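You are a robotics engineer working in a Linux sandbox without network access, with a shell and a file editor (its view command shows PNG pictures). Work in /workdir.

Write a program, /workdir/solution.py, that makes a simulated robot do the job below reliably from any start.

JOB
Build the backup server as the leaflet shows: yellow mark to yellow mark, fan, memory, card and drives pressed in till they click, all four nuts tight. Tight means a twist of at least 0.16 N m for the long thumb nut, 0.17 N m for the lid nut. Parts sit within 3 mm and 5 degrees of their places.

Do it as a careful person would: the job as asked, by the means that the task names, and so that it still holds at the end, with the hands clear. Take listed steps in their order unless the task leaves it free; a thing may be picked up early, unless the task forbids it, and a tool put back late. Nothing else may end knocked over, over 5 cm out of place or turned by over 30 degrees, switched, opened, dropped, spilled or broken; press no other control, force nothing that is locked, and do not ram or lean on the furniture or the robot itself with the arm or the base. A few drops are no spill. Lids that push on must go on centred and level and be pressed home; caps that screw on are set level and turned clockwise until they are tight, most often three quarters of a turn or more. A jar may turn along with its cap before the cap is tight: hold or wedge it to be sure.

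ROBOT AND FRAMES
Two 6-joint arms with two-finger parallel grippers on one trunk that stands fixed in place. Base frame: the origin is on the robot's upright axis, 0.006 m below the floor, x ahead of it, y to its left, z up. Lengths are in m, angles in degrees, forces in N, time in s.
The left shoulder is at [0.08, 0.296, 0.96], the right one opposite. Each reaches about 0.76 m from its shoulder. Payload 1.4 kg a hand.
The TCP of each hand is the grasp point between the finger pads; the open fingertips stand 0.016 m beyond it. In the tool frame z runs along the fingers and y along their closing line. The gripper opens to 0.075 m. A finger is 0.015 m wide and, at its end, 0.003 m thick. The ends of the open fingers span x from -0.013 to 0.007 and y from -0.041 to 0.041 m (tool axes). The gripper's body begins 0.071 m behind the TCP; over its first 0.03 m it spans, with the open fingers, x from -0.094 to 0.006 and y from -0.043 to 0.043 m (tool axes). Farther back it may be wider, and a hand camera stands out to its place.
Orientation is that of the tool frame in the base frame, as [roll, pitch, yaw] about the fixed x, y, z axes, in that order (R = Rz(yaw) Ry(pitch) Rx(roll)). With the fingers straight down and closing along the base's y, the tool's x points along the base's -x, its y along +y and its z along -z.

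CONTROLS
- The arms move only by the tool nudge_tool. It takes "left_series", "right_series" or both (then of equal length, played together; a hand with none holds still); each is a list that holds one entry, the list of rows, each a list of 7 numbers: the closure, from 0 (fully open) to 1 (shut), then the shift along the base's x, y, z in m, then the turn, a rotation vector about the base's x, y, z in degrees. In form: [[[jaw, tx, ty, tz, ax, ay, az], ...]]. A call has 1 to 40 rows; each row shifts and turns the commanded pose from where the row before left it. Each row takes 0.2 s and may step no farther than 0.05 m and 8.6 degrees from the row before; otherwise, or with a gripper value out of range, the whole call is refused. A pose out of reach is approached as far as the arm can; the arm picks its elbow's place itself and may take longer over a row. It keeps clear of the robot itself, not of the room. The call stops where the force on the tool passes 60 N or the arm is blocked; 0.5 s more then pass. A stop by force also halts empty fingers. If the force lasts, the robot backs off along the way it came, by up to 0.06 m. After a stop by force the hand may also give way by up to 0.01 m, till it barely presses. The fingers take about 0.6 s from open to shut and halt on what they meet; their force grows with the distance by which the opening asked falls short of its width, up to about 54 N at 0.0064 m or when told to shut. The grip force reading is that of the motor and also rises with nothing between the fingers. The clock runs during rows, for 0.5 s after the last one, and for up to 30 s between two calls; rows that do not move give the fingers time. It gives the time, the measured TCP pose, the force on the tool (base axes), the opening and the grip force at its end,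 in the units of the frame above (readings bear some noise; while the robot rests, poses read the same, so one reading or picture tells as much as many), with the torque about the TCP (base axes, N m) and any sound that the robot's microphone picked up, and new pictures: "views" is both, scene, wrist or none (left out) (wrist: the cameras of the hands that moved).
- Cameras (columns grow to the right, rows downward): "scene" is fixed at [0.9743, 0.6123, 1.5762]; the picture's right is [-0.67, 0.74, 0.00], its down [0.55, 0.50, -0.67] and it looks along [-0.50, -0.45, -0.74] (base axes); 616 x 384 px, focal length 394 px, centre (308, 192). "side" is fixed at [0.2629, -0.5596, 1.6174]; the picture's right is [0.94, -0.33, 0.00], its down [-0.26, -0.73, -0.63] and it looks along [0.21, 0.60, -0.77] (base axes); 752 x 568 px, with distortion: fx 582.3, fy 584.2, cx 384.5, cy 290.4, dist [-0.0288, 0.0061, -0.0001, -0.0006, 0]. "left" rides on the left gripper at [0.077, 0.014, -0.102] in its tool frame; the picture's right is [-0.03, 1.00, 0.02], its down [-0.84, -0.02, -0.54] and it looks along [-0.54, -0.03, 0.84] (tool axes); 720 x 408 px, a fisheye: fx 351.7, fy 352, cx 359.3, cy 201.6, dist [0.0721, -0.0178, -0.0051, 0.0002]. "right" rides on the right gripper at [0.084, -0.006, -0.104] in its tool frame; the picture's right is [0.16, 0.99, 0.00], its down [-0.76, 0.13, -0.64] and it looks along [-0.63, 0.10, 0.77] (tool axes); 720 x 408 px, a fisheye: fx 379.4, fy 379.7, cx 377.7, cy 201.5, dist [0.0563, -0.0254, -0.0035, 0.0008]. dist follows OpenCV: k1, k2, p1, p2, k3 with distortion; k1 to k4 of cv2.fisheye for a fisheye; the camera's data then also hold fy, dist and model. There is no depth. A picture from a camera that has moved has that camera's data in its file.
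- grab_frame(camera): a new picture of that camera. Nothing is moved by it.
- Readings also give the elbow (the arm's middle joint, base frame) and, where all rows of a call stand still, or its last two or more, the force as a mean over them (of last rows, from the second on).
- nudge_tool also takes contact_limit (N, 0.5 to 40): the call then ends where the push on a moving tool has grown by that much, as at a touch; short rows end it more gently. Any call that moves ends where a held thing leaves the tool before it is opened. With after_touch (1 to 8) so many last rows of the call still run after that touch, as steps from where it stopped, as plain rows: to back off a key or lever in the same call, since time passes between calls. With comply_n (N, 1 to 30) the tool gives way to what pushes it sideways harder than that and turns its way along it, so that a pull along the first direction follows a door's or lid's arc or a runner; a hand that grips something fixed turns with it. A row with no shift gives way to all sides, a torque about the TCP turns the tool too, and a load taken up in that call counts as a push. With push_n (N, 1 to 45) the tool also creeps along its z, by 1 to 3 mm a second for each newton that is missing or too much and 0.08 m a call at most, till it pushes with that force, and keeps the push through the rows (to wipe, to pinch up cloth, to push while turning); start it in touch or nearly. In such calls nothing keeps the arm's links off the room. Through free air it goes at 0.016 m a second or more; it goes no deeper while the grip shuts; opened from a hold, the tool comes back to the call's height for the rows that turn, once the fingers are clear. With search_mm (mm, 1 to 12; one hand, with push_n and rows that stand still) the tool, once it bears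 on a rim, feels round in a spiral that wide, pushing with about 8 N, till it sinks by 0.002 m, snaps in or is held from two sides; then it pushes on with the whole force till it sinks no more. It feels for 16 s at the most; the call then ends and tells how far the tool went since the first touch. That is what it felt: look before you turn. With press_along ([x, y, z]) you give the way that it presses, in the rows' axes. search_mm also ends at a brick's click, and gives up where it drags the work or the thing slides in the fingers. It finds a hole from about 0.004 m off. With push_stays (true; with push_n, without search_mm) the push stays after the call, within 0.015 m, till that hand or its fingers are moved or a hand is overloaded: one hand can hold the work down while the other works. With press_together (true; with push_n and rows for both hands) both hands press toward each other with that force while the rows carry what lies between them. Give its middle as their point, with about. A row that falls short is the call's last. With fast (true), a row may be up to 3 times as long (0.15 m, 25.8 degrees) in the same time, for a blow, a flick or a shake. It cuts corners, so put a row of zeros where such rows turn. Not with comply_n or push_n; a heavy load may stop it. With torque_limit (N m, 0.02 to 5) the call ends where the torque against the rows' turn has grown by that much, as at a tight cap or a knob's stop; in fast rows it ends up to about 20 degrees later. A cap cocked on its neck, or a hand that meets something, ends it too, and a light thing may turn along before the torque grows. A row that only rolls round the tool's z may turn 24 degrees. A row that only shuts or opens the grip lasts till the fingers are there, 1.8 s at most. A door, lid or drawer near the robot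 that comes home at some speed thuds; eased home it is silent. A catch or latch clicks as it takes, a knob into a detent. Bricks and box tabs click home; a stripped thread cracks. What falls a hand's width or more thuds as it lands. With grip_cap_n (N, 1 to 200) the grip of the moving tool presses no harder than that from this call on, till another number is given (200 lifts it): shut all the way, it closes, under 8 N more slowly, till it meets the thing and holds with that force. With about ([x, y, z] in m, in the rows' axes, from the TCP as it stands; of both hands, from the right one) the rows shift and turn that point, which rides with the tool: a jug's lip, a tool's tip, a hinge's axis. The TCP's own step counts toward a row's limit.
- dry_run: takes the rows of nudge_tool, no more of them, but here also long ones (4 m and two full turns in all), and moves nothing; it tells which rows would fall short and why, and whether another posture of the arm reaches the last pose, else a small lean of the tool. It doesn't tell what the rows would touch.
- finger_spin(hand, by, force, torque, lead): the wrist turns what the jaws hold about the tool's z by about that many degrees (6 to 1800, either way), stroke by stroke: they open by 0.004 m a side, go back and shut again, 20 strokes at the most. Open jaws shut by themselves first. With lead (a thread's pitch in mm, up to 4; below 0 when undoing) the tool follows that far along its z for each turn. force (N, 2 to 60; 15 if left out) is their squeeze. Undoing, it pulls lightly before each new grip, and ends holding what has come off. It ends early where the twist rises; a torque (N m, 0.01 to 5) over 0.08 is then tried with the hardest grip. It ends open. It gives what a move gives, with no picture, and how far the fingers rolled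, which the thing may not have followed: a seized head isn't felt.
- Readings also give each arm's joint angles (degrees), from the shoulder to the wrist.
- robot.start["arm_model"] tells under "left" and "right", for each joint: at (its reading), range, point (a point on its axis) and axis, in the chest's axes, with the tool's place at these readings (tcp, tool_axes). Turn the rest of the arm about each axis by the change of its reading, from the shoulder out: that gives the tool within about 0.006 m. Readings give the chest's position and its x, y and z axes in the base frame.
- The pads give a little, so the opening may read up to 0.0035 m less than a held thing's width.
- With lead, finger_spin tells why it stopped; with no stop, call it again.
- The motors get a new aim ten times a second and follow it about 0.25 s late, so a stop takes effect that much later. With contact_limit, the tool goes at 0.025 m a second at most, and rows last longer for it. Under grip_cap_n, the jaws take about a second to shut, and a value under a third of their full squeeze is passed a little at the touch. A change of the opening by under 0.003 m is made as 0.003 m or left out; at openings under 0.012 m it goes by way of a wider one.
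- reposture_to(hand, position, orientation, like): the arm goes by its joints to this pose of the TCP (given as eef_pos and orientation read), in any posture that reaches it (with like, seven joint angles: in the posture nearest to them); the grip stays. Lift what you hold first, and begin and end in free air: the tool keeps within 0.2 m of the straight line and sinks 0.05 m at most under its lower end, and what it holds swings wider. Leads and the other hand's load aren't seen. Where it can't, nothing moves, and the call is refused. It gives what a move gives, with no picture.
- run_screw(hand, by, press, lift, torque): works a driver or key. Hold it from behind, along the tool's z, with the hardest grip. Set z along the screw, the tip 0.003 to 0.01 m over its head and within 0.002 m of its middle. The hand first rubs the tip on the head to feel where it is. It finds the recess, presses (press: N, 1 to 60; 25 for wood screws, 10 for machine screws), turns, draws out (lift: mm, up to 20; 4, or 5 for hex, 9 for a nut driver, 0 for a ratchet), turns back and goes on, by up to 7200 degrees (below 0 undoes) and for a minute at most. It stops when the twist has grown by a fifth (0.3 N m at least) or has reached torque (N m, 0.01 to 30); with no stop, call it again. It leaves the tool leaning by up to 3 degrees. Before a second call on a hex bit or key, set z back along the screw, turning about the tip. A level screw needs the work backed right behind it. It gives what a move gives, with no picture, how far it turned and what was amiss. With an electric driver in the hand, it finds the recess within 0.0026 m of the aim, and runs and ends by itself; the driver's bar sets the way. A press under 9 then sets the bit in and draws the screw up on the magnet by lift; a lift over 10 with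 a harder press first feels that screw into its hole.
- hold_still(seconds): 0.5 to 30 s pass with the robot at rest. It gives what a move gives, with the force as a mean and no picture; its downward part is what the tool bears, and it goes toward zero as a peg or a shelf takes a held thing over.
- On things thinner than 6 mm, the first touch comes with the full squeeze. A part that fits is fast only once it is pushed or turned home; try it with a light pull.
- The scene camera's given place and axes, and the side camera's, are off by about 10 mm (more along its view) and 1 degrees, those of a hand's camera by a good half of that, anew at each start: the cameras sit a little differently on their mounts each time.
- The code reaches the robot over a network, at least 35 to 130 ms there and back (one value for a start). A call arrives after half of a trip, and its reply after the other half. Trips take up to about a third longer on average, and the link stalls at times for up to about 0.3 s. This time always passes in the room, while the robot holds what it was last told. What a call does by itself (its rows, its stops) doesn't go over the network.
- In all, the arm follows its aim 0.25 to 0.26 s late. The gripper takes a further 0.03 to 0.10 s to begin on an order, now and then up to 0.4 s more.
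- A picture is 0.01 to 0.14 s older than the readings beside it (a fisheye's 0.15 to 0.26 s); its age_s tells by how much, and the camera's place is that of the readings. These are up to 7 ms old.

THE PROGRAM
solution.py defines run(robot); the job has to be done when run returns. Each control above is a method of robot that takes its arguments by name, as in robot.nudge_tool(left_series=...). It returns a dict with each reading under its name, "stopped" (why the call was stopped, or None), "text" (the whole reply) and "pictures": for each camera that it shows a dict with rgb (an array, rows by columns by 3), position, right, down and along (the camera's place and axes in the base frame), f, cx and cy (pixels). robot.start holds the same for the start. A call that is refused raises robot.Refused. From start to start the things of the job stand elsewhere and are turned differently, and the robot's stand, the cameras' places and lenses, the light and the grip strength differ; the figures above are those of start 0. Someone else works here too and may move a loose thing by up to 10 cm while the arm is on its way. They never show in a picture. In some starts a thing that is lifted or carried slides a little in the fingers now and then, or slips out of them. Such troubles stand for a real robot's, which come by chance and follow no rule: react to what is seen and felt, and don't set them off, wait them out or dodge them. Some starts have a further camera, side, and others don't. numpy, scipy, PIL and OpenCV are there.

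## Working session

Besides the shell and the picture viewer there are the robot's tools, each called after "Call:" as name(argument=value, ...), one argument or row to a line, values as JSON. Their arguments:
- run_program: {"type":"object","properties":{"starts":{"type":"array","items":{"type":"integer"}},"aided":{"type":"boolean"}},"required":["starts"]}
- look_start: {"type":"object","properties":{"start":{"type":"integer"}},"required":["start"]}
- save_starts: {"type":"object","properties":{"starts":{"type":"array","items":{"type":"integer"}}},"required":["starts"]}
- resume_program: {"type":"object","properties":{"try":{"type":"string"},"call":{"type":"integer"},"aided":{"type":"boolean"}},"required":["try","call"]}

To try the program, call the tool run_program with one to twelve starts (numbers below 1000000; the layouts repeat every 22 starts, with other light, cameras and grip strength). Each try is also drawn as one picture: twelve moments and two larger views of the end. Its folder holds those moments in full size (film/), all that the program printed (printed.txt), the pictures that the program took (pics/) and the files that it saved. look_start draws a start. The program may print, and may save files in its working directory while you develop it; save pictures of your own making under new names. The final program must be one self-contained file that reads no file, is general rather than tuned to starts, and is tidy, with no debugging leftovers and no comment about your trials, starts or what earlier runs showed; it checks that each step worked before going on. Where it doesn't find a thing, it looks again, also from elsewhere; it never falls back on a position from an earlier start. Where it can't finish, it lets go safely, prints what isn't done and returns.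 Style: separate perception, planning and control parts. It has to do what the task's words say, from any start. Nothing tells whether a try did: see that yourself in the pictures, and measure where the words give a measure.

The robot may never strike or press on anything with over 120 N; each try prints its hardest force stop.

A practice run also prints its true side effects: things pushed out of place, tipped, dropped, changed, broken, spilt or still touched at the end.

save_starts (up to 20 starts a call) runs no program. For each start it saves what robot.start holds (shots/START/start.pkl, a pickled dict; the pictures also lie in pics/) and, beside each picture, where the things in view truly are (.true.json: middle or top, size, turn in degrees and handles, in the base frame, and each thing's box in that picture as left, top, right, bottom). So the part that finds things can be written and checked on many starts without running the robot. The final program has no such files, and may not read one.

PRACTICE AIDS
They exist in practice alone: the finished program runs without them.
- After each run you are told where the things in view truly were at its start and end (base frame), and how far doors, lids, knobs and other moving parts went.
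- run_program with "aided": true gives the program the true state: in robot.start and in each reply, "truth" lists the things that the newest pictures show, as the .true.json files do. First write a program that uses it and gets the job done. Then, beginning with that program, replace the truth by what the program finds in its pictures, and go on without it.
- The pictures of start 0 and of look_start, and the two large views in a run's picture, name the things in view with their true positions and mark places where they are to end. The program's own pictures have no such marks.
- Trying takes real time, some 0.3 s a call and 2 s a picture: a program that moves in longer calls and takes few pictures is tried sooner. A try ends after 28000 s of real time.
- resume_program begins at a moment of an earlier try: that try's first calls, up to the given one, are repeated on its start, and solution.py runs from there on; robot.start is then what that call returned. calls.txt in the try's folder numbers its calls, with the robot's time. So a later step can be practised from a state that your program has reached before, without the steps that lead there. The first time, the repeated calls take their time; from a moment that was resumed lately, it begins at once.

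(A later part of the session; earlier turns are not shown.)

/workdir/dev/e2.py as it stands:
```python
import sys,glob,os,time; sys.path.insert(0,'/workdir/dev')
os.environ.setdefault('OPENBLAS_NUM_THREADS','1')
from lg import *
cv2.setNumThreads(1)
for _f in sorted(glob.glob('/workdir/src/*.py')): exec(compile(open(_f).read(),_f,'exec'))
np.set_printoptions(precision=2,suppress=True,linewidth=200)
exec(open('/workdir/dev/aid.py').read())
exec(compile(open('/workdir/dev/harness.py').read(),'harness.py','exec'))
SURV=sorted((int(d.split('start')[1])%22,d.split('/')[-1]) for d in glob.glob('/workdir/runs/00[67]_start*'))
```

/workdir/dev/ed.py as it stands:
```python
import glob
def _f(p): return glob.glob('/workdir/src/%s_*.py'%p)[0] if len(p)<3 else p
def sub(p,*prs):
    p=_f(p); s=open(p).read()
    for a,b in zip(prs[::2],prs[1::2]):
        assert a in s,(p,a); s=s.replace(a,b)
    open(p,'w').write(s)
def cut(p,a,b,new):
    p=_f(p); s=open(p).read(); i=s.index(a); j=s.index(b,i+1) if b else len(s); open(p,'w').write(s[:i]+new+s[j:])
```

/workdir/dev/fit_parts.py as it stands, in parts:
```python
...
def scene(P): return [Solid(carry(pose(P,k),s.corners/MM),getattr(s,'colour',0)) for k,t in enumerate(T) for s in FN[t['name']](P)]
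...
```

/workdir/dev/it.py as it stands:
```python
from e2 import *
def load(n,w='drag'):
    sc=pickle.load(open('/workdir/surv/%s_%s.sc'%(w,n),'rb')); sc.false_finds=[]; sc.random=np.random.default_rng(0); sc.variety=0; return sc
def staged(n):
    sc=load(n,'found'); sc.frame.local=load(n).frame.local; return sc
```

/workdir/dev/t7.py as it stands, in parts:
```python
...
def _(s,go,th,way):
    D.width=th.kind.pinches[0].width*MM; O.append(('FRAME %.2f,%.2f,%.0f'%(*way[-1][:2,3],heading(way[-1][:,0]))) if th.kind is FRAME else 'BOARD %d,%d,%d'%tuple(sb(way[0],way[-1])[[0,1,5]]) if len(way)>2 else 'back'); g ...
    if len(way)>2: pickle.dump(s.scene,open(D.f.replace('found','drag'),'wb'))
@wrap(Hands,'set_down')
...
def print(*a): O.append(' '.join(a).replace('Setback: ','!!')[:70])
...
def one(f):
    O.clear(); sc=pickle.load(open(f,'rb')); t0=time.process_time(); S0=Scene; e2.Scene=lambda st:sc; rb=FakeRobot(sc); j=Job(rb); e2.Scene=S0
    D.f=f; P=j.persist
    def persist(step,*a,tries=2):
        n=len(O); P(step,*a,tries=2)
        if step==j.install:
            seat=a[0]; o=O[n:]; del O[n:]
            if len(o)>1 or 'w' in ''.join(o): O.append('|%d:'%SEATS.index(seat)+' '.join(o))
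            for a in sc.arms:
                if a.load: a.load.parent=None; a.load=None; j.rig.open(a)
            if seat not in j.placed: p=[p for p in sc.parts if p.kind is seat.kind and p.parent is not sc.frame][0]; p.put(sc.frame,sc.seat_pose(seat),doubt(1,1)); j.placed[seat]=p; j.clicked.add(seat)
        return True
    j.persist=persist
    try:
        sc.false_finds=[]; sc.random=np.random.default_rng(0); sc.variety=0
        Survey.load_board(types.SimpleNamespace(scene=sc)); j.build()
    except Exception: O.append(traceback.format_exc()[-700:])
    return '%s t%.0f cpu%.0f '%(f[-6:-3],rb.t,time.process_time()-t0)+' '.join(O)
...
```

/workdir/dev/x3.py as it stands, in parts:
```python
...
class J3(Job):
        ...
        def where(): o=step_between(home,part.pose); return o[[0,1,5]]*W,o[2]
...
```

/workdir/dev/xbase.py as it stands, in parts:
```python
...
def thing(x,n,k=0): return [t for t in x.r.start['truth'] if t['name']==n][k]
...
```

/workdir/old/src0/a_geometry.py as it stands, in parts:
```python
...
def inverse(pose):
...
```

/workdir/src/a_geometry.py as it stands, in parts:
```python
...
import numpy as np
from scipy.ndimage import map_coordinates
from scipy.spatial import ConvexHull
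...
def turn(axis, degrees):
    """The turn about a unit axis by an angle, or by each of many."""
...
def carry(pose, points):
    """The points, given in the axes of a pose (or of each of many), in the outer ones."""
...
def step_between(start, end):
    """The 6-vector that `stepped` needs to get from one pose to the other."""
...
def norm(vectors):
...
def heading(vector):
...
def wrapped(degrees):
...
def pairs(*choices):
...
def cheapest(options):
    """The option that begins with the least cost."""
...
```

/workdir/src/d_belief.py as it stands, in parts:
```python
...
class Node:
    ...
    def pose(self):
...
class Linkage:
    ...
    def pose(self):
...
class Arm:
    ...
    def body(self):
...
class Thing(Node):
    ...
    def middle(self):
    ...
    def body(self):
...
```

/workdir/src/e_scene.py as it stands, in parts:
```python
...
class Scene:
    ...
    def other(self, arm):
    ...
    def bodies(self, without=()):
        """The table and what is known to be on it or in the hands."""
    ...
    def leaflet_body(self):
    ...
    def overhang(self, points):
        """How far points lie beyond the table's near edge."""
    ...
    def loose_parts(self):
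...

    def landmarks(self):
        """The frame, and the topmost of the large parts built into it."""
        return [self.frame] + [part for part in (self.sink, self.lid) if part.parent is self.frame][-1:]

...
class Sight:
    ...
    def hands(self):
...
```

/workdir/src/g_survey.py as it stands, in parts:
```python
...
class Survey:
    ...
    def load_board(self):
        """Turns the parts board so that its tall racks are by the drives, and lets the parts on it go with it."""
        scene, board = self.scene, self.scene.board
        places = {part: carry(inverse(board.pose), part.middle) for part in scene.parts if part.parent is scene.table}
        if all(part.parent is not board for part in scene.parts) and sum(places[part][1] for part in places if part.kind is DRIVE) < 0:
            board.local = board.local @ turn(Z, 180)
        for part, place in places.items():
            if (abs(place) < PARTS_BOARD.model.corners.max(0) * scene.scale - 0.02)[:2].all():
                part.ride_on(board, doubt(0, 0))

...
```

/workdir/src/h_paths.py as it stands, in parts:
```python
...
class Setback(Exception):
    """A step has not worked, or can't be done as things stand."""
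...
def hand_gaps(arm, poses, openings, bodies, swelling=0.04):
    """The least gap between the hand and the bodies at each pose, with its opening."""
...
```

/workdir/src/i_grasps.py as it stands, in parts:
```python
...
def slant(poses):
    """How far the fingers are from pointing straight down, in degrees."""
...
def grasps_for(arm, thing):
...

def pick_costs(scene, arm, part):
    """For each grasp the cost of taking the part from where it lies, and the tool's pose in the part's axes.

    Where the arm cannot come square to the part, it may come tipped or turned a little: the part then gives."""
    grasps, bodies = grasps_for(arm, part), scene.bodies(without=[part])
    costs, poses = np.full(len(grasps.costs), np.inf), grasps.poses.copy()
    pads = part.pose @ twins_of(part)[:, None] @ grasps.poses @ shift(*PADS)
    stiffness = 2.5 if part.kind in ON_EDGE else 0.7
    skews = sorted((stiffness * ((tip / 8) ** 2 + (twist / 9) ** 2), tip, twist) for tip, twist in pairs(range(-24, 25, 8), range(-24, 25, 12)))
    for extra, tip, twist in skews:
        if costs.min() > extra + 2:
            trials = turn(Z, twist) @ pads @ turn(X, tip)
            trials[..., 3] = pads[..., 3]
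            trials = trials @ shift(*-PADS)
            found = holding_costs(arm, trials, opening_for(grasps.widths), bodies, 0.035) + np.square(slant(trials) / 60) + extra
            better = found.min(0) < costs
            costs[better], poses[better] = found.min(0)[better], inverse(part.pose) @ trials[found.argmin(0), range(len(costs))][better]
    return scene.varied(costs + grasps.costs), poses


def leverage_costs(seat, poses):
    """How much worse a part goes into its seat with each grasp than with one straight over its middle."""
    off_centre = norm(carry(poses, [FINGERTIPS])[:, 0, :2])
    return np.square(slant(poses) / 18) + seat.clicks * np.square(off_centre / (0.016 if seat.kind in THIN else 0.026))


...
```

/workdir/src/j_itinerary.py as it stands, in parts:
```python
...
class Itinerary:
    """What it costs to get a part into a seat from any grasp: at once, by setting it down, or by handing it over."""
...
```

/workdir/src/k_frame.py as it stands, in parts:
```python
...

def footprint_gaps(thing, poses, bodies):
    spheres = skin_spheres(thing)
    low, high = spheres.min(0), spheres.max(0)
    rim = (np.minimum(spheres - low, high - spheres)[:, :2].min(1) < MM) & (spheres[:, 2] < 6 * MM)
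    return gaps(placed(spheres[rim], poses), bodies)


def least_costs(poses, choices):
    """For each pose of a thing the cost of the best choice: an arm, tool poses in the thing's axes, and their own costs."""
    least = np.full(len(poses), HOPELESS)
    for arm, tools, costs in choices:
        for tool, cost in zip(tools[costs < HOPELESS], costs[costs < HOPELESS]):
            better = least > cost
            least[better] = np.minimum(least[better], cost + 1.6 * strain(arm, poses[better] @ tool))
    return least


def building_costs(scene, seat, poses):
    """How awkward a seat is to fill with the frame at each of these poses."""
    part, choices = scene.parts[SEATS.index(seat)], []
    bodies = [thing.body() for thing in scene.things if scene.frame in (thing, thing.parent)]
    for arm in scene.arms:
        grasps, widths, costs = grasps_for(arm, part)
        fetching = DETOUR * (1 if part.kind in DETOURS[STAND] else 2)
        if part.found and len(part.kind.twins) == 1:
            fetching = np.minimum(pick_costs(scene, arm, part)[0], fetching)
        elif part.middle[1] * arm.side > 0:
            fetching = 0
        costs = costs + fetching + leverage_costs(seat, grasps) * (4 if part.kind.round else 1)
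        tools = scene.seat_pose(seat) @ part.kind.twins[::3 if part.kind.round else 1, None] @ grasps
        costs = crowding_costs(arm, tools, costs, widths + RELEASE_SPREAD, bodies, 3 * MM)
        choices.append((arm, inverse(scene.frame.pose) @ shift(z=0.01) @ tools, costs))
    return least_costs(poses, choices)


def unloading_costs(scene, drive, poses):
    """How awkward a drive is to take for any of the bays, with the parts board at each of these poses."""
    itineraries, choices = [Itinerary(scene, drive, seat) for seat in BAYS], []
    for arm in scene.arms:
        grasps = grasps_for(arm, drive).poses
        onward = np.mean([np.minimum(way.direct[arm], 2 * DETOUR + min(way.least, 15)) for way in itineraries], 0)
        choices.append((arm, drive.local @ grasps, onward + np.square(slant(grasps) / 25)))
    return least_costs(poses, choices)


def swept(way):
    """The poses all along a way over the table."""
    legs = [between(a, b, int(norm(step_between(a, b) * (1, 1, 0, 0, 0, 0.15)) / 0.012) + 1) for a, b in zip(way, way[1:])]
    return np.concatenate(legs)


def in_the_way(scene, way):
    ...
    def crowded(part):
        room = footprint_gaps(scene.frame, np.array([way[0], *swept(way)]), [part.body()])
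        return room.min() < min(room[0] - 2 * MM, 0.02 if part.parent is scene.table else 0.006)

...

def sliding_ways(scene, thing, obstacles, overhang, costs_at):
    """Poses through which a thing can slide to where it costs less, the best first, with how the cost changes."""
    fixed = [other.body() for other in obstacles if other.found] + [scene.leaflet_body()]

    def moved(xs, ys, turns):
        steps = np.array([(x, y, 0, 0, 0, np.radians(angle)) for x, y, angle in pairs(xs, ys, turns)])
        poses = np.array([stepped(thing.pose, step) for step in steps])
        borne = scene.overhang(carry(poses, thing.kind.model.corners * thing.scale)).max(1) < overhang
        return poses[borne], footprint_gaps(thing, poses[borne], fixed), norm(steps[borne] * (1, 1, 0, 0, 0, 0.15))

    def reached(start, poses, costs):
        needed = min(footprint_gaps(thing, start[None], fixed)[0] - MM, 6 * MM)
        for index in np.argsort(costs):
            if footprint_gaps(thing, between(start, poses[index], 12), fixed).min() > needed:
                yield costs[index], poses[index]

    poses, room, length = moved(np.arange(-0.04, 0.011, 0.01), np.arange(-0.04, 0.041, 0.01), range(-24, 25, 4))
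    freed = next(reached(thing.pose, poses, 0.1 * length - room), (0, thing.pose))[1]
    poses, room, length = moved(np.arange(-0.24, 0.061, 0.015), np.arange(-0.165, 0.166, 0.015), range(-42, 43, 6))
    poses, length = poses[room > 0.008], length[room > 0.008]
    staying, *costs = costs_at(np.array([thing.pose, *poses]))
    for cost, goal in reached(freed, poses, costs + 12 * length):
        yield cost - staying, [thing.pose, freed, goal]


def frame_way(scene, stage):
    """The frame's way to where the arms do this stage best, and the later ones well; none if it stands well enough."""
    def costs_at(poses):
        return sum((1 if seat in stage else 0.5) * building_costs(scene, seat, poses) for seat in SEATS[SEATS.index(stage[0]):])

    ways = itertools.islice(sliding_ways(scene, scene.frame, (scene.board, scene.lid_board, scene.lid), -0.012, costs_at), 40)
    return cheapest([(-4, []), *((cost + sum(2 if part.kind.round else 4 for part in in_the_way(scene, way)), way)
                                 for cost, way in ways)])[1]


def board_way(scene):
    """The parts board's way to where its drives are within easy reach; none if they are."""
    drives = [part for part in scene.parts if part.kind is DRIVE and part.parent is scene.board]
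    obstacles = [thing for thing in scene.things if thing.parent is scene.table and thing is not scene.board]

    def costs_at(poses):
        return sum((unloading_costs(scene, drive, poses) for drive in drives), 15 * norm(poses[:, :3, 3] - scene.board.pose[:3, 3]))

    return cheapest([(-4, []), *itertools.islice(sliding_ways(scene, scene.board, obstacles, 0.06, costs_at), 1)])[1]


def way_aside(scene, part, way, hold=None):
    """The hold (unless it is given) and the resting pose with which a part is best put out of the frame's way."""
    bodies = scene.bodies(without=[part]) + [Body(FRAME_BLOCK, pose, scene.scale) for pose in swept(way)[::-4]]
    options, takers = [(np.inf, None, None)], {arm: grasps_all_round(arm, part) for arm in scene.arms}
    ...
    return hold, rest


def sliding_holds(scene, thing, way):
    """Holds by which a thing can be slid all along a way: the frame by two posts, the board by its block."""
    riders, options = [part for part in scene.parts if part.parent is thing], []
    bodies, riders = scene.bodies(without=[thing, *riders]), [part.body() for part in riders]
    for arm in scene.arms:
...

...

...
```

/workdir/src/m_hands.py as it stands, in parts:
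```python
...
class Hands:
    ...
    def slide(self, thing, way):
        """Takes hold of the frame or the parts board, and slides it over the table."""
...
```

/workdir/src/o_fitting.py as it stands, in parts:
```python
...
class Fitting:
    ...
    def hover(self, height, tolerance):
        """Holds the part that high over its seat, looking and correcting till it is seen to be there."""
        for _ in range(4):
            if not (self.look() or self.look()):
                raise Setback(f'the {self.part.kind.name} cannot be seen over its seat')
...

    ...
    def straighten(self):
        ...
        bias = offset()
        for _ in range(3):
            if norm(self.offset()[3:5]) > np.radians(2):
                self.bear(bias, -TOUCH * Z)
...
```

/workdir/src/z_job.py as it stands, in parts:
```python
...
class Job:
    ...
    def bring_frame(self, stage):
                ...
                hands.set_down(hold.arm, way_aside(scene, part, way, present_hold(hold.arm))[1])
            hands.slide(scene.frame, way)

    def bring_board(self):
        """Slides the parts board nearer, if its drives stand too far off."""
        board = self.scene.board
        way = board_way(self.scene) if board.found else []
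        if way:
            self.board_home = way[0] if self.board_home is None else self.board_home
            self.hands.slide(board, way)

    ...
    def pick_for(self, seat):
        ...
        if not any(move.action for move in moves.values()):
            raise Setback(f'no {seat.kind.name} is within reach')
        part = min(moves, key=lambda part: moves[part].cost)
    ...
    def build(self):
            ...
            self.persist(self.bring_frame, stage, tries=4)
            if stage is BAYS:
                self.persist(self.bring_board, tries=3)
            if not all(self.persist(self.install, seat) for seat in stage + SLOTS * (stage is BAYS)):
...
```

```bash
cd /workdir/dev; cat > tmp.py <<'E'
from ed import *
sub('a','import map_coordinates','import grey_erosion, map_coordinates')
sub('i','def pick_costs(scene, arm, part):','def pick_costs(scene, arm, part, without=()):','grasps_for(arm, part), scene.bodies(without=[part])','grasps_for(arm, part), scene.bodies(without=[part, *without])',
'''    return np.square(slant(poses) / 18) + seat.clicks * np.square(off_centre / (0.016 if seat.kind in THIN else 0.026))
''','''    return np.square(slant(poses) / 18) + seat.clicks * (off_centre / 0.024) ** (4 if seat.kind in THIN else 2)
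''')
cut('k','def footprint_gaps(','def least_costs(','''def footprint_gaps(thing, poses, body):
    """How far, seen from above, an oblong thing at each of the poses stays from a body (below 0: overlap)."""
    half = thing.kind.model.corners.max(0) * thing.scale
    hull = ConvexHull(carry(body.pose, body.model.corners * body.scale)[:, :2])
    own = carry(poses, [half * (a, b, 0) for a, b in pairs(SIDES, SIDES)])[..., :2]
    theirs = carry(inverse(poses), np.pad(hull.points[hull.vertices], ((0, 0), (0, 1))))
    return np.maximum((own @ hull.equations[:, :2].T + hull.equations[:, 2]).min(-2).max(-1),
                      (np.maximum(theirs.min(-2), -theirs.max(-2)) - half)[..., :2].max(-1))


''')
cut('k','def unloading_costs(','def swept(','''def fetching_costs(scene, part, poses):
    """How awkward a part is to take with the parts board at each of these poses, be it on the board or behind it."""
    if part.parent is scene.board:
        itineraries, choices = [Itinerary(scene, part, seat) for seat in SEATS if seat.kind is part.kind], []
        for arm in scene.arms:
            grasps = grasps_for(arm, part).poses
            onward = np.mean([np.minimum(way.direct[arm], 2 * DETOUR + min(way.least, 15)) for way in itineraries], 0)
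            choices.append((arm, part.local @ grasps, onward + np.square(slant(part.pose @ grasps) / 25)))
        return least_costs(poses, choices)
    arm, riders = scene.arms[int(part.middle[1] < 0)], scene.riders(scene.board)
    costs, grasps = pick_costs(scene, arm, part, riders)
    tools = scene.board.pose @ inverse(poses) @ part.pose @ grasps[costs.argmin()]
    hindered = hand_gaps(arm, tools, FULL_OPENING, [rider.body() for rider in riders]) < 0.015
    return np.minimum(np.where(hindered, pick_costs(scene, arm, part)[0].min(), costs.min()), HOPELESS)


''')
sub('k','''    bodies = [thing.body() for thing in scene.things if scene.frame in (thing, thing.parent)]
''','''    bodies = [thing.body() for thing in (scene.frame, *scene.riders(scene.frame))]
''','''    riders, options = [part for part in scene.parts if part.parent is thing], []
''','''    riders, options = scene.riders(thing), []
''','np.array([way[0], *swept(way)]), [part.body()])','np.array([way[0], *swept(way)]), part.body())',
'0.02 if part.parent is scene.table else 0.006)','0.018 if part.parent is scene.table else 0.003)')
sub('e','''    def landmarks(self):
''','''    def riders(self, thing):
        return [part for part in self.parts if part.parent is thing]

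    def landmarks(self):
''')
sub('g','* scene.scale - 0.02)[:2].all()','* scene.scale - 0.004)[:2].all()')
cut('k','def sliding_ways(','def frame_way(','''def sliding_ways(scene, thing, obstacles, overhang, costs_at):
    """Poses through which a thing can slide to where it costs less, the best first, with how the cost changes."""
    cells, start = np.moveaxis(np.mgrid[-24:11, -16:17, -18:19], 0, -1), (24, 16, 18)
    poses = turn(Z, 6 * cells[..., 2]) @ thing.pose
    poses[..., :3, 3] = thing.pose[:3, 3] + cells * (0.01, 0.01, 0)
    room = np.min([footprint_gaps(thing, poses, other.body()) for other in obstacles if other.found], 0, initial=NEAR)
    safety = np.minimum(overhang - scene.overhang(carry(poses, thing.kind.model.corners * thing.scale)).max(-1),
                        footprint_gaps(thing, poses, scene.leaflet_body()) - 0.012)
    tolls = np.where(safety > min(safety[start] - MM, 0), 0.25 * np.exp(-room / (5 * MM)), np.inf)
    neighbours = np.moveaxis(np.mgrid[-1:2, -1:2, -1:2], 0, -1)
    strides, efforts = 0.12 * norm(neighbours * (1, 1, 2)), np.where(cells.any(-1), np.inf, 0)
    for _ in range(45):
        efforts = np.minimum(efforts, tolls + grey_erosion(efforts, structure=-strides, mode='nearest'))
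    goals = np.argwhere((efforts < HOPELESS) & (room > 0.008) & (safety > 0) & (cells.sum(-1) % 2 == 0))
    staying, *costs = costs_at(np.array([thing.pose, *poses[tuple(goals.T)]]))
    changes = costs + efforts[tuple(goals.T)] - staying
    for index in np.argsort(changes):
        path = [goals[index]]
        while tuple(path[-1]) != start:
            options = np.clip(path[-1] + neighbours[strides > 0], 0, np.array(efforts.shape) - 1)
            path.append(options[(efforts[tuple(options.T)] + strides[strides > 0]).argmin()])
        yield changes[index], [thing.pose] + [poses[tuple(cell)] for cell in path[:-1:2][::-1]]


def first_leg(way):
    """As much of a way as the hands can do in one hold."""
    turns = np.abs([np.degrees(step_between(way[0], pose)[5]) for pose in way])
    return way if turns.max() < 50 else way[:np.argmax(turns > turns.max() / 2 - 4) + 1]


''')
cut('k','def board_way(','def way_aside(','''def board_way(scene, seats):
    """The parts board's way to where the parts for these seats are within easy reach; none if they are."""
    board = scene.board
    parts = [part for part in scene.loose_parts() if any(part.kind is seat.kind for seat in seats)]
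    obstacles = [thing for thing in scene.things if thing.parent is scene.table and thing is not board]

    def costs_at(poses):
        return sum((fetching_costs(scene, part, poses) for part in parts), 15 * norm(poses[:, :3, 3] - board.pose[:3, 3]))

    return cheapest([(-6, []), *itertools.islice(sliding_ways(scene, board, obstacles, 0.06, costs_at), 1)])[1]


''')
sub('z','''        for _ in range(3):
            way = frame_way''','''        for _ in range(4):
            way = frame_way''','hands.slide(scene.frame, way)','hands.slide(scene.frame, first_leg(way))','''    def bring_board(self):
        """Slides the parts board nearer, if its drives stand too far off."""''','''    def bring_board(self, seats):
        """Slides the parts board for a while, if parts for these seats are too far off on it or shut in behind it."""''','board_way(self.scene) if','board_way(self.scene, seats) if',
'self.hands.slide(board, way)','self.hands.slide(board, first_leg(way))',
'''            if stage is BAYS:
                self.persist(self.bring_board, tries=3)''','''            if stage in (SLOTS, BAYS):
                self.persist(self.bring_board, stage, tries=3)''','''            raise Setback(f'no {seat.kind.name} is within reach')''','''            self.bring_board([seat])
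            raise Setback(f'no {seat.kind.name} was within reach')''')
sub('t7.py',"if len(way)>2 else 'back'","if way[-1] is not D.j.board_home else 'back'","    if len(way)>2: pickle","    if way[-1] is not D.j.board_home: pickle","D.f=f;","D.f=f; D.j=j;")
E
python tmp.py; time python t7.py a02 a05 a06 a10 a12 a13 a14 a15 a16 a19 a20 a08 2>&1 | cut -c1-700
```

```text
a02 t95 cpu11 r(0,0) dn r(0,0) dn FRAME 0.48,-0.06,143                                                             ~~~~~~~~~~^^^^^^^^^^^^
  File "/workdir/src/k_frame.py", line 77, in in_the_way
    return [part for part in scene.loose_parts() if part is not scene.lid and crowded(part)]
                                                                              ~~~~~~~^^^^^^
  File "/workdir/src/k_frame.py", line 74, in crowded
    room = footprint_gaps(scene.frame, np.array([way[0], *swept(way)]), part.body())
                                                          ~~~~~^^^^^
  File "/workdir/src/k_frame.py", line 68, in swept
    return np.concatenate(legs)
           ~~~~~~~~~~~~~~^^^^^^
ValueError: need at least one array to concatenate

a05 t56 cpu9 FRAME 0.43,0.09,-5                                                             ~~~~~~~~~~^^^^^^^^^^^^
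  File "/workdir/src/k_frame.py", line 77, in in_the_way
    return [part for part in scene.loose_parts() if part is not scene.lid and crowded(part)]
                                                                              ~~~~~~~^^^^^^
  File "/workdir/src/k_frame.py", line 74, in crowded
    room = footprint_gaps(scene.frame, np.array([way[0], *swept(way)]), part.body())
                                                          ~~~~~^^^^^
  File "/workdir/src/k_frame.py", line 68, in swept
    return np.concatenate(legs)
           ~~~~~~~~~~~~~~^^^^^^
ValueError: need at least one array to concatenate

a06 t53 cpu9 FRAME 0.41,0.06,-11                                                             ~~~~~~~~~~^^^^^^^^^^^^
  File "/workdir/src/k_frame.py", line 77, in in_the_way
    return [part for part in scene.loose_parts() if part is not scene.lid and crowded(part)]
                                                                              ~~~~~~~^^^^^^
  File "/workdir/src/k_frame.py", line 74, in crowded
    room = footprint_gaps(scene.frame, np.array([way[0], *swept(way)]), part.body())
                                                          ~~~~~^^^^^
  File "/workdir/src/k_frame.py", line 68, in swept
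    return np.concatenate(legs)
           ~~~~~~~~~~~~~~^^^^^^
ValueError: need at least one array to concatenate

a08 t108 cpu13 r(10,1) dn r(20,2) dn FRAME 0.42,0.03,92                                                             ~~~~~~~~~~^^^^^^^^^^^^
  File "/workdir/src/k_frame.py", line 77, in in_the_way
    return [part for part in scene.loose_parts() if part is not scene.lid and crowded(part)]
                                                                              ~~~~~~~^^^^^^
  File "/workdir/src/k_frame.py", line 74, in crowded
    room = footprint_gaps(scene.frame, np.array([way[0], *swept(way)]), part.body())
                                                          ~~~~~^^^^^
  File "/workdir/src/k_frame.py", line 68, in swept
    return np.concatenate(legs)
           ~~~~~~~~~~~~~~^^^^^^
ValueError: need at least one array to concatenate

a10 t130 cpu16 r(20,2) dn FRAME 0.52,0.08,56 FRAME 0.44,0.06,92                                                             ~~~~~~~~~~^^^^^^^^^^^^
  File "/workdir/src/k_frame.py", line 77, in in_the_way
    return [part for part in scene.loose_parts() if part is not scene.lid and crowded(part)]
                                                                              ~~~~~~~^^^^^^
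  File "/workdir/src/k_frame.py", line 74, in crowded
    room = footprint_gaps(scene.frame, np.array([way[0], *swept(way)]), part.body())
                                                          ~~~~~^^^^^
  File "/workdir/src/k_frame.py", line 68, in swept
    return np.concatenate(legs)
           ~~~~~~~~~~~~~~^^^^^^
ValueError: need at least one array to concatenate

a12 t73 cpu11 l(0,0) dn FRAME 0.40,0.10,-168                                                             ~~~~~~~~~~^^^^^^^^^^^^
  File "/workdir/src/k_frame.py", line 77, in in_the_way
    return [part for part in scene.loose_parts() if part is not scene.lid and crowded(part)]
                                                                              ~~~~~~~^^^^^^
  File "/workdir/src/k_frame.py", line 74, in crowded
    room = footprint_gaps(scene.frame, np.array([way[0], *swept(way)]), part.body())
                                                          ~~~~~^^^^^
  File "/workdir/src/k_frame.py", line 68, in swept
    return np.concatenate(legs)
           ~~~~~~~~~~~~~~^^^^^^
ValueError: need at least one array to concatenate

a13 t77 cpu12 r(10,1) dn FRAME 0.39,-0.03,-90                                                             ~~~~~~~~~~^^^^^^^^^^^^
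  File "/workdir/src/k_frame.py", line 77, in in_the_way
    return [part for part in scene.loose_parts() if part is not scene.lid and crowded(part)]
                                                                              ~~~~~~~^^^^^^
  File "/workdir/src/k_frame.py", line 74, in crowded
    room = footprint_gaps(scene.frame, np.array([way[0], *swept(way)]), part.body())
                                                          ~~~~~^^^^^
  File "/workdir/src/k_frame.py", line 68, in swept
    return np.concatenate(legs)
           ~~~~~~~~~~~~~~^^^^^^
ValueError: need at least one array to concatenate

a14 t48 cpu11 FRAME 0.45,-0.14,136                                                             ~~~~~~~~~~^^^^^^^^^^^^
  File "/workdir/src/k_frame.py", line 77, in in_the_way
    return [part for part in scene.loose_parts() if part is not scene.lid and crowded(part)]
                                                                              ~~~~~~~^^^^^^
  File "/workdir/src/k_frame.py", line 74, in crowded
    room = footprint_gaps(scene.frame, np.array([way[0], *swept(way)]), part.body())
                                                          ~~~~~^^^^^
  File "/workdir/src/k_frame.py", line 68, in swept
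    return np.concatenate(legs)
           ~~~~~~~~~~~~~~^^^^^^
ValueError: need at least one array to concatenate

a15 t74 cpu12 l(0,0) dn FRAME 0.38,-0.03,-82                                                             ~~~~~~~~~~^^^^^^^^^^^^
  File "/workdir/src/k_frame.py", line 77, in in_the_way
    return [part for part in scene.loose_parts() if part is not scene.lid and crowded(part)]
                                                                              ~~~~~~~^^^^^^
  File "/workdir/src/k_frame.py", line 74, in crowded
    room = footprint_gaps(scene.frame, np.array([way[0], *swept(way)]), part.body())
                                                          ~~~~~^^^^^
  File "/workdir/src/k_frame.py", line 68, in swept
    return np.concatenate(legs)
           ~~~~~~~~~~~~~~^^^^^^
ValueError: need at least one array to concatenate

a16 t183 cpu19 r(0,0) dn l(0,0) dn l(10,1) dn FRAME 0.60,0.02,51 FRAME 0.46,0.02,87                                                             ~~~~~~~~~~^^^^^^^^^^^^
  File "/workdir/src/k_frame.py", line 77, in in_the_way
    return [part for part in scene.loose_parts() if part is not scene.lid and crowded(part)]
                                                                              ~~~~~~~^^^^^^
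  File "/workdir/src/k_frame.py", line 74, in crowded
    room = footprint_gaps(scene.frame, np.array([way[0], *swept(way)]), part.body())
                                                          ~~~~~^^^^^
  File "/workdir/src/k_frame.py", line 68, in swept
    return np.concatenate(legs)
           ~~~~~~~~~~~~~~^^^^^^
ValueError: need at least one array to concatenate

a19 t133 cpu15 r(10,1) dn FRAME 0.56,-0.05,39 FRAME 0.51,-0.10,-9                                                             ~~~~~~~~~~^^^^^^^^^^^^
  File "/workdir/src/k_frame.py", line 77, in in_the_way
    return [part for part in scene.loose_parts() if part is not scene.lid and crowded(part)]
                                                                              ~~~~~~~^^^^^^
  File "/workdir/src/k_frame.py", line 74, in crowded
    room = footprint_gaps(scene.frame, np.array([way[0], *swept(way)]), part.body())
                                                          ~~~~~^^^^^
  File "/workdir/src/k_frame.py", line 68, in swept
    return np.concatenate(legs)
           ~~~~~~~~~~~~~~^^^^^^
ValueError: need at least one array to concatenate

a20 t49 cpu8 FRAME 0.46,0.14,173                                                             ~~~~~~~~~~^^^^^^^^^^^^
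  File "/workdir/src/k_frame.py", line 77, in in_the_way
    return [part for part in scene.loose_parts() if part is not scene.lid and crowded(part)]
                                                                              ~~~~~~~^^^^^^
  File "/workdir/src/k_frame.py", line 74, in crowded
    room = footprint_gaps(scene.frame, np.array([way[0], *swept(way)]), part.body())
                                                          ~~~~~^^^^^
  File "/workdir/src/k_frame.py", line 68, in swept
    return np.concatenate(legs)
           ~~~~~~~~~~~~~~^^^^^^
ValueError: need at least one array to concatenate

real	1m15.176s
user	2m25.014s
sys	0m2.066s
```

```bash
cd /workdir/dev; python - <<'E'
from ed import *
sub('k','(room > 0.008) & (safety > 0) & (cells.sum(-1) % 2 == 0)','(room > 0.003) & (safety > 0) & (cells.sum(-1) % 2 == 1)')
sub('t7.py','traceback.format_exc()[-700:]',"'\\n'.join(l for l in traceback.format_exc().split('\\n')[-7:] if '^^' not in l)")
E
cat > tmp.py <<'E'
from it import *
for n in 'a02 a05 a06 a12 a14 a19 a20'.split():
    sc=load(n,'found'); C={}
    def ca(P):
        c=np.array([building_costs(sc,s,P) for s in SEATS]); C.update({p.tobytes():x for p,x in zip(P,c.T)}); return np.r_[[1]*5,[.5]*8]@c
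    seen=[]
    for ch,w in itertools.islice(sliding_ways(sc,sc.frame,(sc.board,sc.lid_board,sc.lid),-.012,ca),1500):
        h=heading(w[-1][:,0])
        if all(abs(wrapped(h-s))>55 for s in seen):
            seen.append(h); c=C[w[-1].tobytes()]; print(n,'%.0f'%ch,w[-1][:2,3],'%.0f'%h,c.round().astype(int),'room %.0f'%(1e3*min(footprint_gaps(sc.frame,swept(w),o.body()).min() for o in (sc.board,sc.lid_board,sc.lid))))
E
python tmp.py
```

```text
a02 -62 [ 0.48 -0.05] 143 [ 1  0  0  3  0  1 13  2  0  0  3  0 20] room 16
a02 -47 [ 0.47 -0.01] -127 [ 2  1  0  8  1  7  1 15  0  0  7  6  6] room -5
a02 -46 [ 0.47 -0.01] 53 [ 1  0  2  0  0 12 15  0 13 13  7  0  0] room -5
a05 -45 [0.43 0.08] -5 [ 2  1  6  1  1  6  5 12  5  8  0  3  0] room 8
a05 -43 [0.4  0.12] -95 [ 2  3  3  6  3  6  5 12  0  0  0  3  0] room -1
a05 -32 [0.45 0.13] 61 [ 2  3  6  1  3  7  5 12 12 12  0  0  5] room -1
a06 -27 [0.4  0.07] -5 [1 0 1 0 0 4 4 4 3 4 0 1 0] room 13
a06 -18 [0.38 0.09] -101 [ 1  1  0  6  1  4  1 12  0  0  0  3  0] room 4
a06 -10 [0.41 0.11] 61 [ 1  1  6  0  1  4  6  1 12 12  0  0  2] room 7
a12 -16 [0.4 0.1] -174 [1 2 1 6 2 1 8 4 1 1 0 0 0] room 13
a12 -14 [0.37 0.12] -84 [2 2 1 6 2 4 2 4 0 0 0 2 0] room 7
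a12 -7 [0.38 0.14] 78 [ 1  1  6  0  1  3  4  0 12 12  0  0  1] room 3
a14 -16 [ 0.44 -0.09] -134 [2 0 0 0 0 1 0 6 0 0 6 6 0] room 6
a14 -14 [ 0.45 -0.14] 130 [ 1  0  0  0  0  1  0 12  0  0  5  2 13] room 12
a14 -7 [ 0.44 -0.09] 46 [ 1  0  0  0  0 12 12  1  0  3  6  0  6] room 6
a19 -111 [ 0.47 -0.07] 87 [ 1  0  1  0  0  0  5 12  1  2  4  1  8] room 5
a19 -90 [ 0.51 -0.11] -9 [ 1  0  2  0  0  5  1  3  4 11  6 31  6] room 2
a19 -80 [ 0.51 -0.09] 171 [ 3  1  0  8  1  1  8 25  0  0  5  0 33] room 5
a20 -30 [0.47 0.12] -175 [ 1  6  6  7  6  9 12 11  2  1  0  0  6] room 12
a20 -29 [0.43 0.17] -97 [ 1  6  6  6  6  6  4 11  3  1  0  2  0] room -10
a20 -25 [0.44 0.17] 77 [ 1  4  6  6  4  6  4  2 12 12  0  0  3] room -9
```

```bash
cd /workdir/dev; grep -c "% 2 == 1" ../src/k_frame.py; time python t7.py a02 a05 a06 a10 a12 a13 a14 a15 a16 a19 a20 a08 2>&1 | cut -c1-600
```

```text
1
a02 t815 cpu38 r(0,0) dn FRAME 0.50,-0.06,137 |2:r(50,5) c10 |3:r(60,6) dn r(10,1) sp150/25 FRAME 0.47,-0.05,143 |6:r(30,30) c9 l(30,3) dn FRAME 0.53,-0.03,95 FRAME 0.49,0.02,47 |10:l(43,32)w16 dn l(40,46) c8 NOWATCH
a05 t827 cpu39 FRAME 0.43,0.08,-5 |1:r(41,5)w18 |2:r(50,5) dn r(20,2) |3:r(60,6) c13 |7:r(90,33) => l(20,2) l(0,0) dn FRAME 0.47,0.13,-53 FRAME 0.40,0.12,-95 BOARD -120,-10,0 back |11:l(20,2) sp135/25
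a06 t579 cpu27 FRAME 0.40,0.07,-5 |3:r(60,6) c14 |4:r(21,15)w17
a08 t717 cpu70 r(10,1) dn r(20,2) dn FRAME 0.43,0.03,92 |6:r(10,2) => l(120,48) => r(20,22) |8:r(60,34)w8 => l(30,6) |9:r(60,4)w12 => l(30,31) |12:r(10,1) sp135/16
a10 t975 cpu57 l(10,1) dn FRAME 0.47,0.03,-4 |2:r(40,4) c6 |3:r(110,7) LAY r(50,5) c8 |4:r(21,16)w8 BOARD -30,-30,17 back l(40,4) dn FRAME 0.51,0.08,-46 FRAME 0.44,0.06,-94 |8:r(60,4)w12 => l(30,31) |9:r(60,4)w19 c15 FRAME 0.52,0.08,-40 FRAME 0.52,0.08,2 FRAME 0.50,0.08,44
a12 t593 cpu24 l(0,0) dn FRAME 0.40,0.10,-174 |6:r(30,19) c7
a13 t598 cpu31 r(10,1) dn FRAME 0.40,-0.03,-90 |3:r(100,6) LAY r(50,5) dn r(0,0) |4:!!no processor fan was within reach. !!no processor fan was within reach. |9:r(8,1)w8
a14 t609 cpu35 r(20,2) dn FRAME 0.51,-0.11,-176 FRAME 0.45,-0.09,-134 |3:r(60,6) c11 |4:r(31,1)w8 |7:r(30,7) c8 |10:!!no server lid was within reach. !!no server lid was within reach. |12:!!no lid nut was within reach. !!no lid nut was within reach.
a15 t637 cpu30 l(0,0) dn FRAME 0.39,-0.03,-82 BOARD -60,-20,17 back
a16 t799 cpu41 r(0,0) dn l(0,0) dn l(10,1) dn FRAME 0.60,0.02,51 FRAME 0.46,0.01,87 |7:r(90,33) => l(30,3) BOARD -70,-20,-11 back |12:l(10,1) dn r(20,2) sp135/25
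a19 t726 cpu44 r(10,1) dn l(0,0) dn FRAME 0.47,-0.07,87 |3:r(60,6) dn r(0,0) |7:r(13,1)w8 => l(120,29) => r(10,0) |8:r(60,35)w19 => l(30,6) |9:r(52,9)w26 c9 |12:r(10,1) sp150/25
a20 t782 cpu42 FRAME 0.47,0.12,-175 |3:r(100,7) LAY r(60,6) dn l(20,2) |4:r(50,15) c9 BOARD -90,-30,-17 |6:l(20,3) => r(120,49) => l(10,2) |7:l(40,9) c9 back BOARD 0,-80,48 back |12:l(20,2) sp120/25
real	4m13.899s
user	7m53.725s
sys	0m5.378s
```

```bash
cd /workdir; ls; wc -l src/*.py; ls dev | head -80; ls runs | tail -12
```

```text
bench
dev
old
pics
runs
shots
solution.py
src
src_016
start0
surv
tools
v
   235 src/a_geometry.py
   164 src/b_models.py
   213 src/c_view.py
   257 src/d_belief.py
   186 src/e_scene.py
   182 src/f_charts.py
   162 src/g_survey.py
   199 src/h_paths.py
   144 src/i_grasps.py
   206 src/j_itinerary.py
   173 src/k_frame.py
   143 src/l_rig.py
   193 src/m_hands.py
   186 src/o_fitting.py
    73 src/p_nuts.py
   261 src/z_job.py
  2977 total
__pycache__
ac.py
ac2.py
aid.py
ba.py
ba2.py
ba_frame.py
ba_parts.py
bench.py
boot.py
bp.py
bv.py
cl.py
col.py
col2.py
d.py
e2.py
ed.py
env.py
fast.txt
finger.pkl
fit_finger.py
fit_finger2.py
fit_frame.py
fit_lid.py
fit_parts.py
fit_parts2.py
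fr.py
frame.pkl
harness.py
it.py
kin.py
l.py
lg.py
logs.py
mkbench.py
mksurv.py
mon.sh
moved.py
mp.py
mv.py
om.py
parts.pkl
pl.py
rp.py
sag.pkl
sc
sec.sh
sect.py
sh.py
sy.sh
t1.py
t2.py
t3.py
t4.py
t5.py
t6.py
t7.py
t8.py
tmp.py
top.py
tr.py
x1.py
x2.py
x3.py
x4.py
x5.py
x6.py
xbase.py
zoom.py
015_start32
015_start41
015_start8
015_start9
016_start44
016_start45
016_start47
016_start48
016_start53
016_start55
016_start62
016_start78
```

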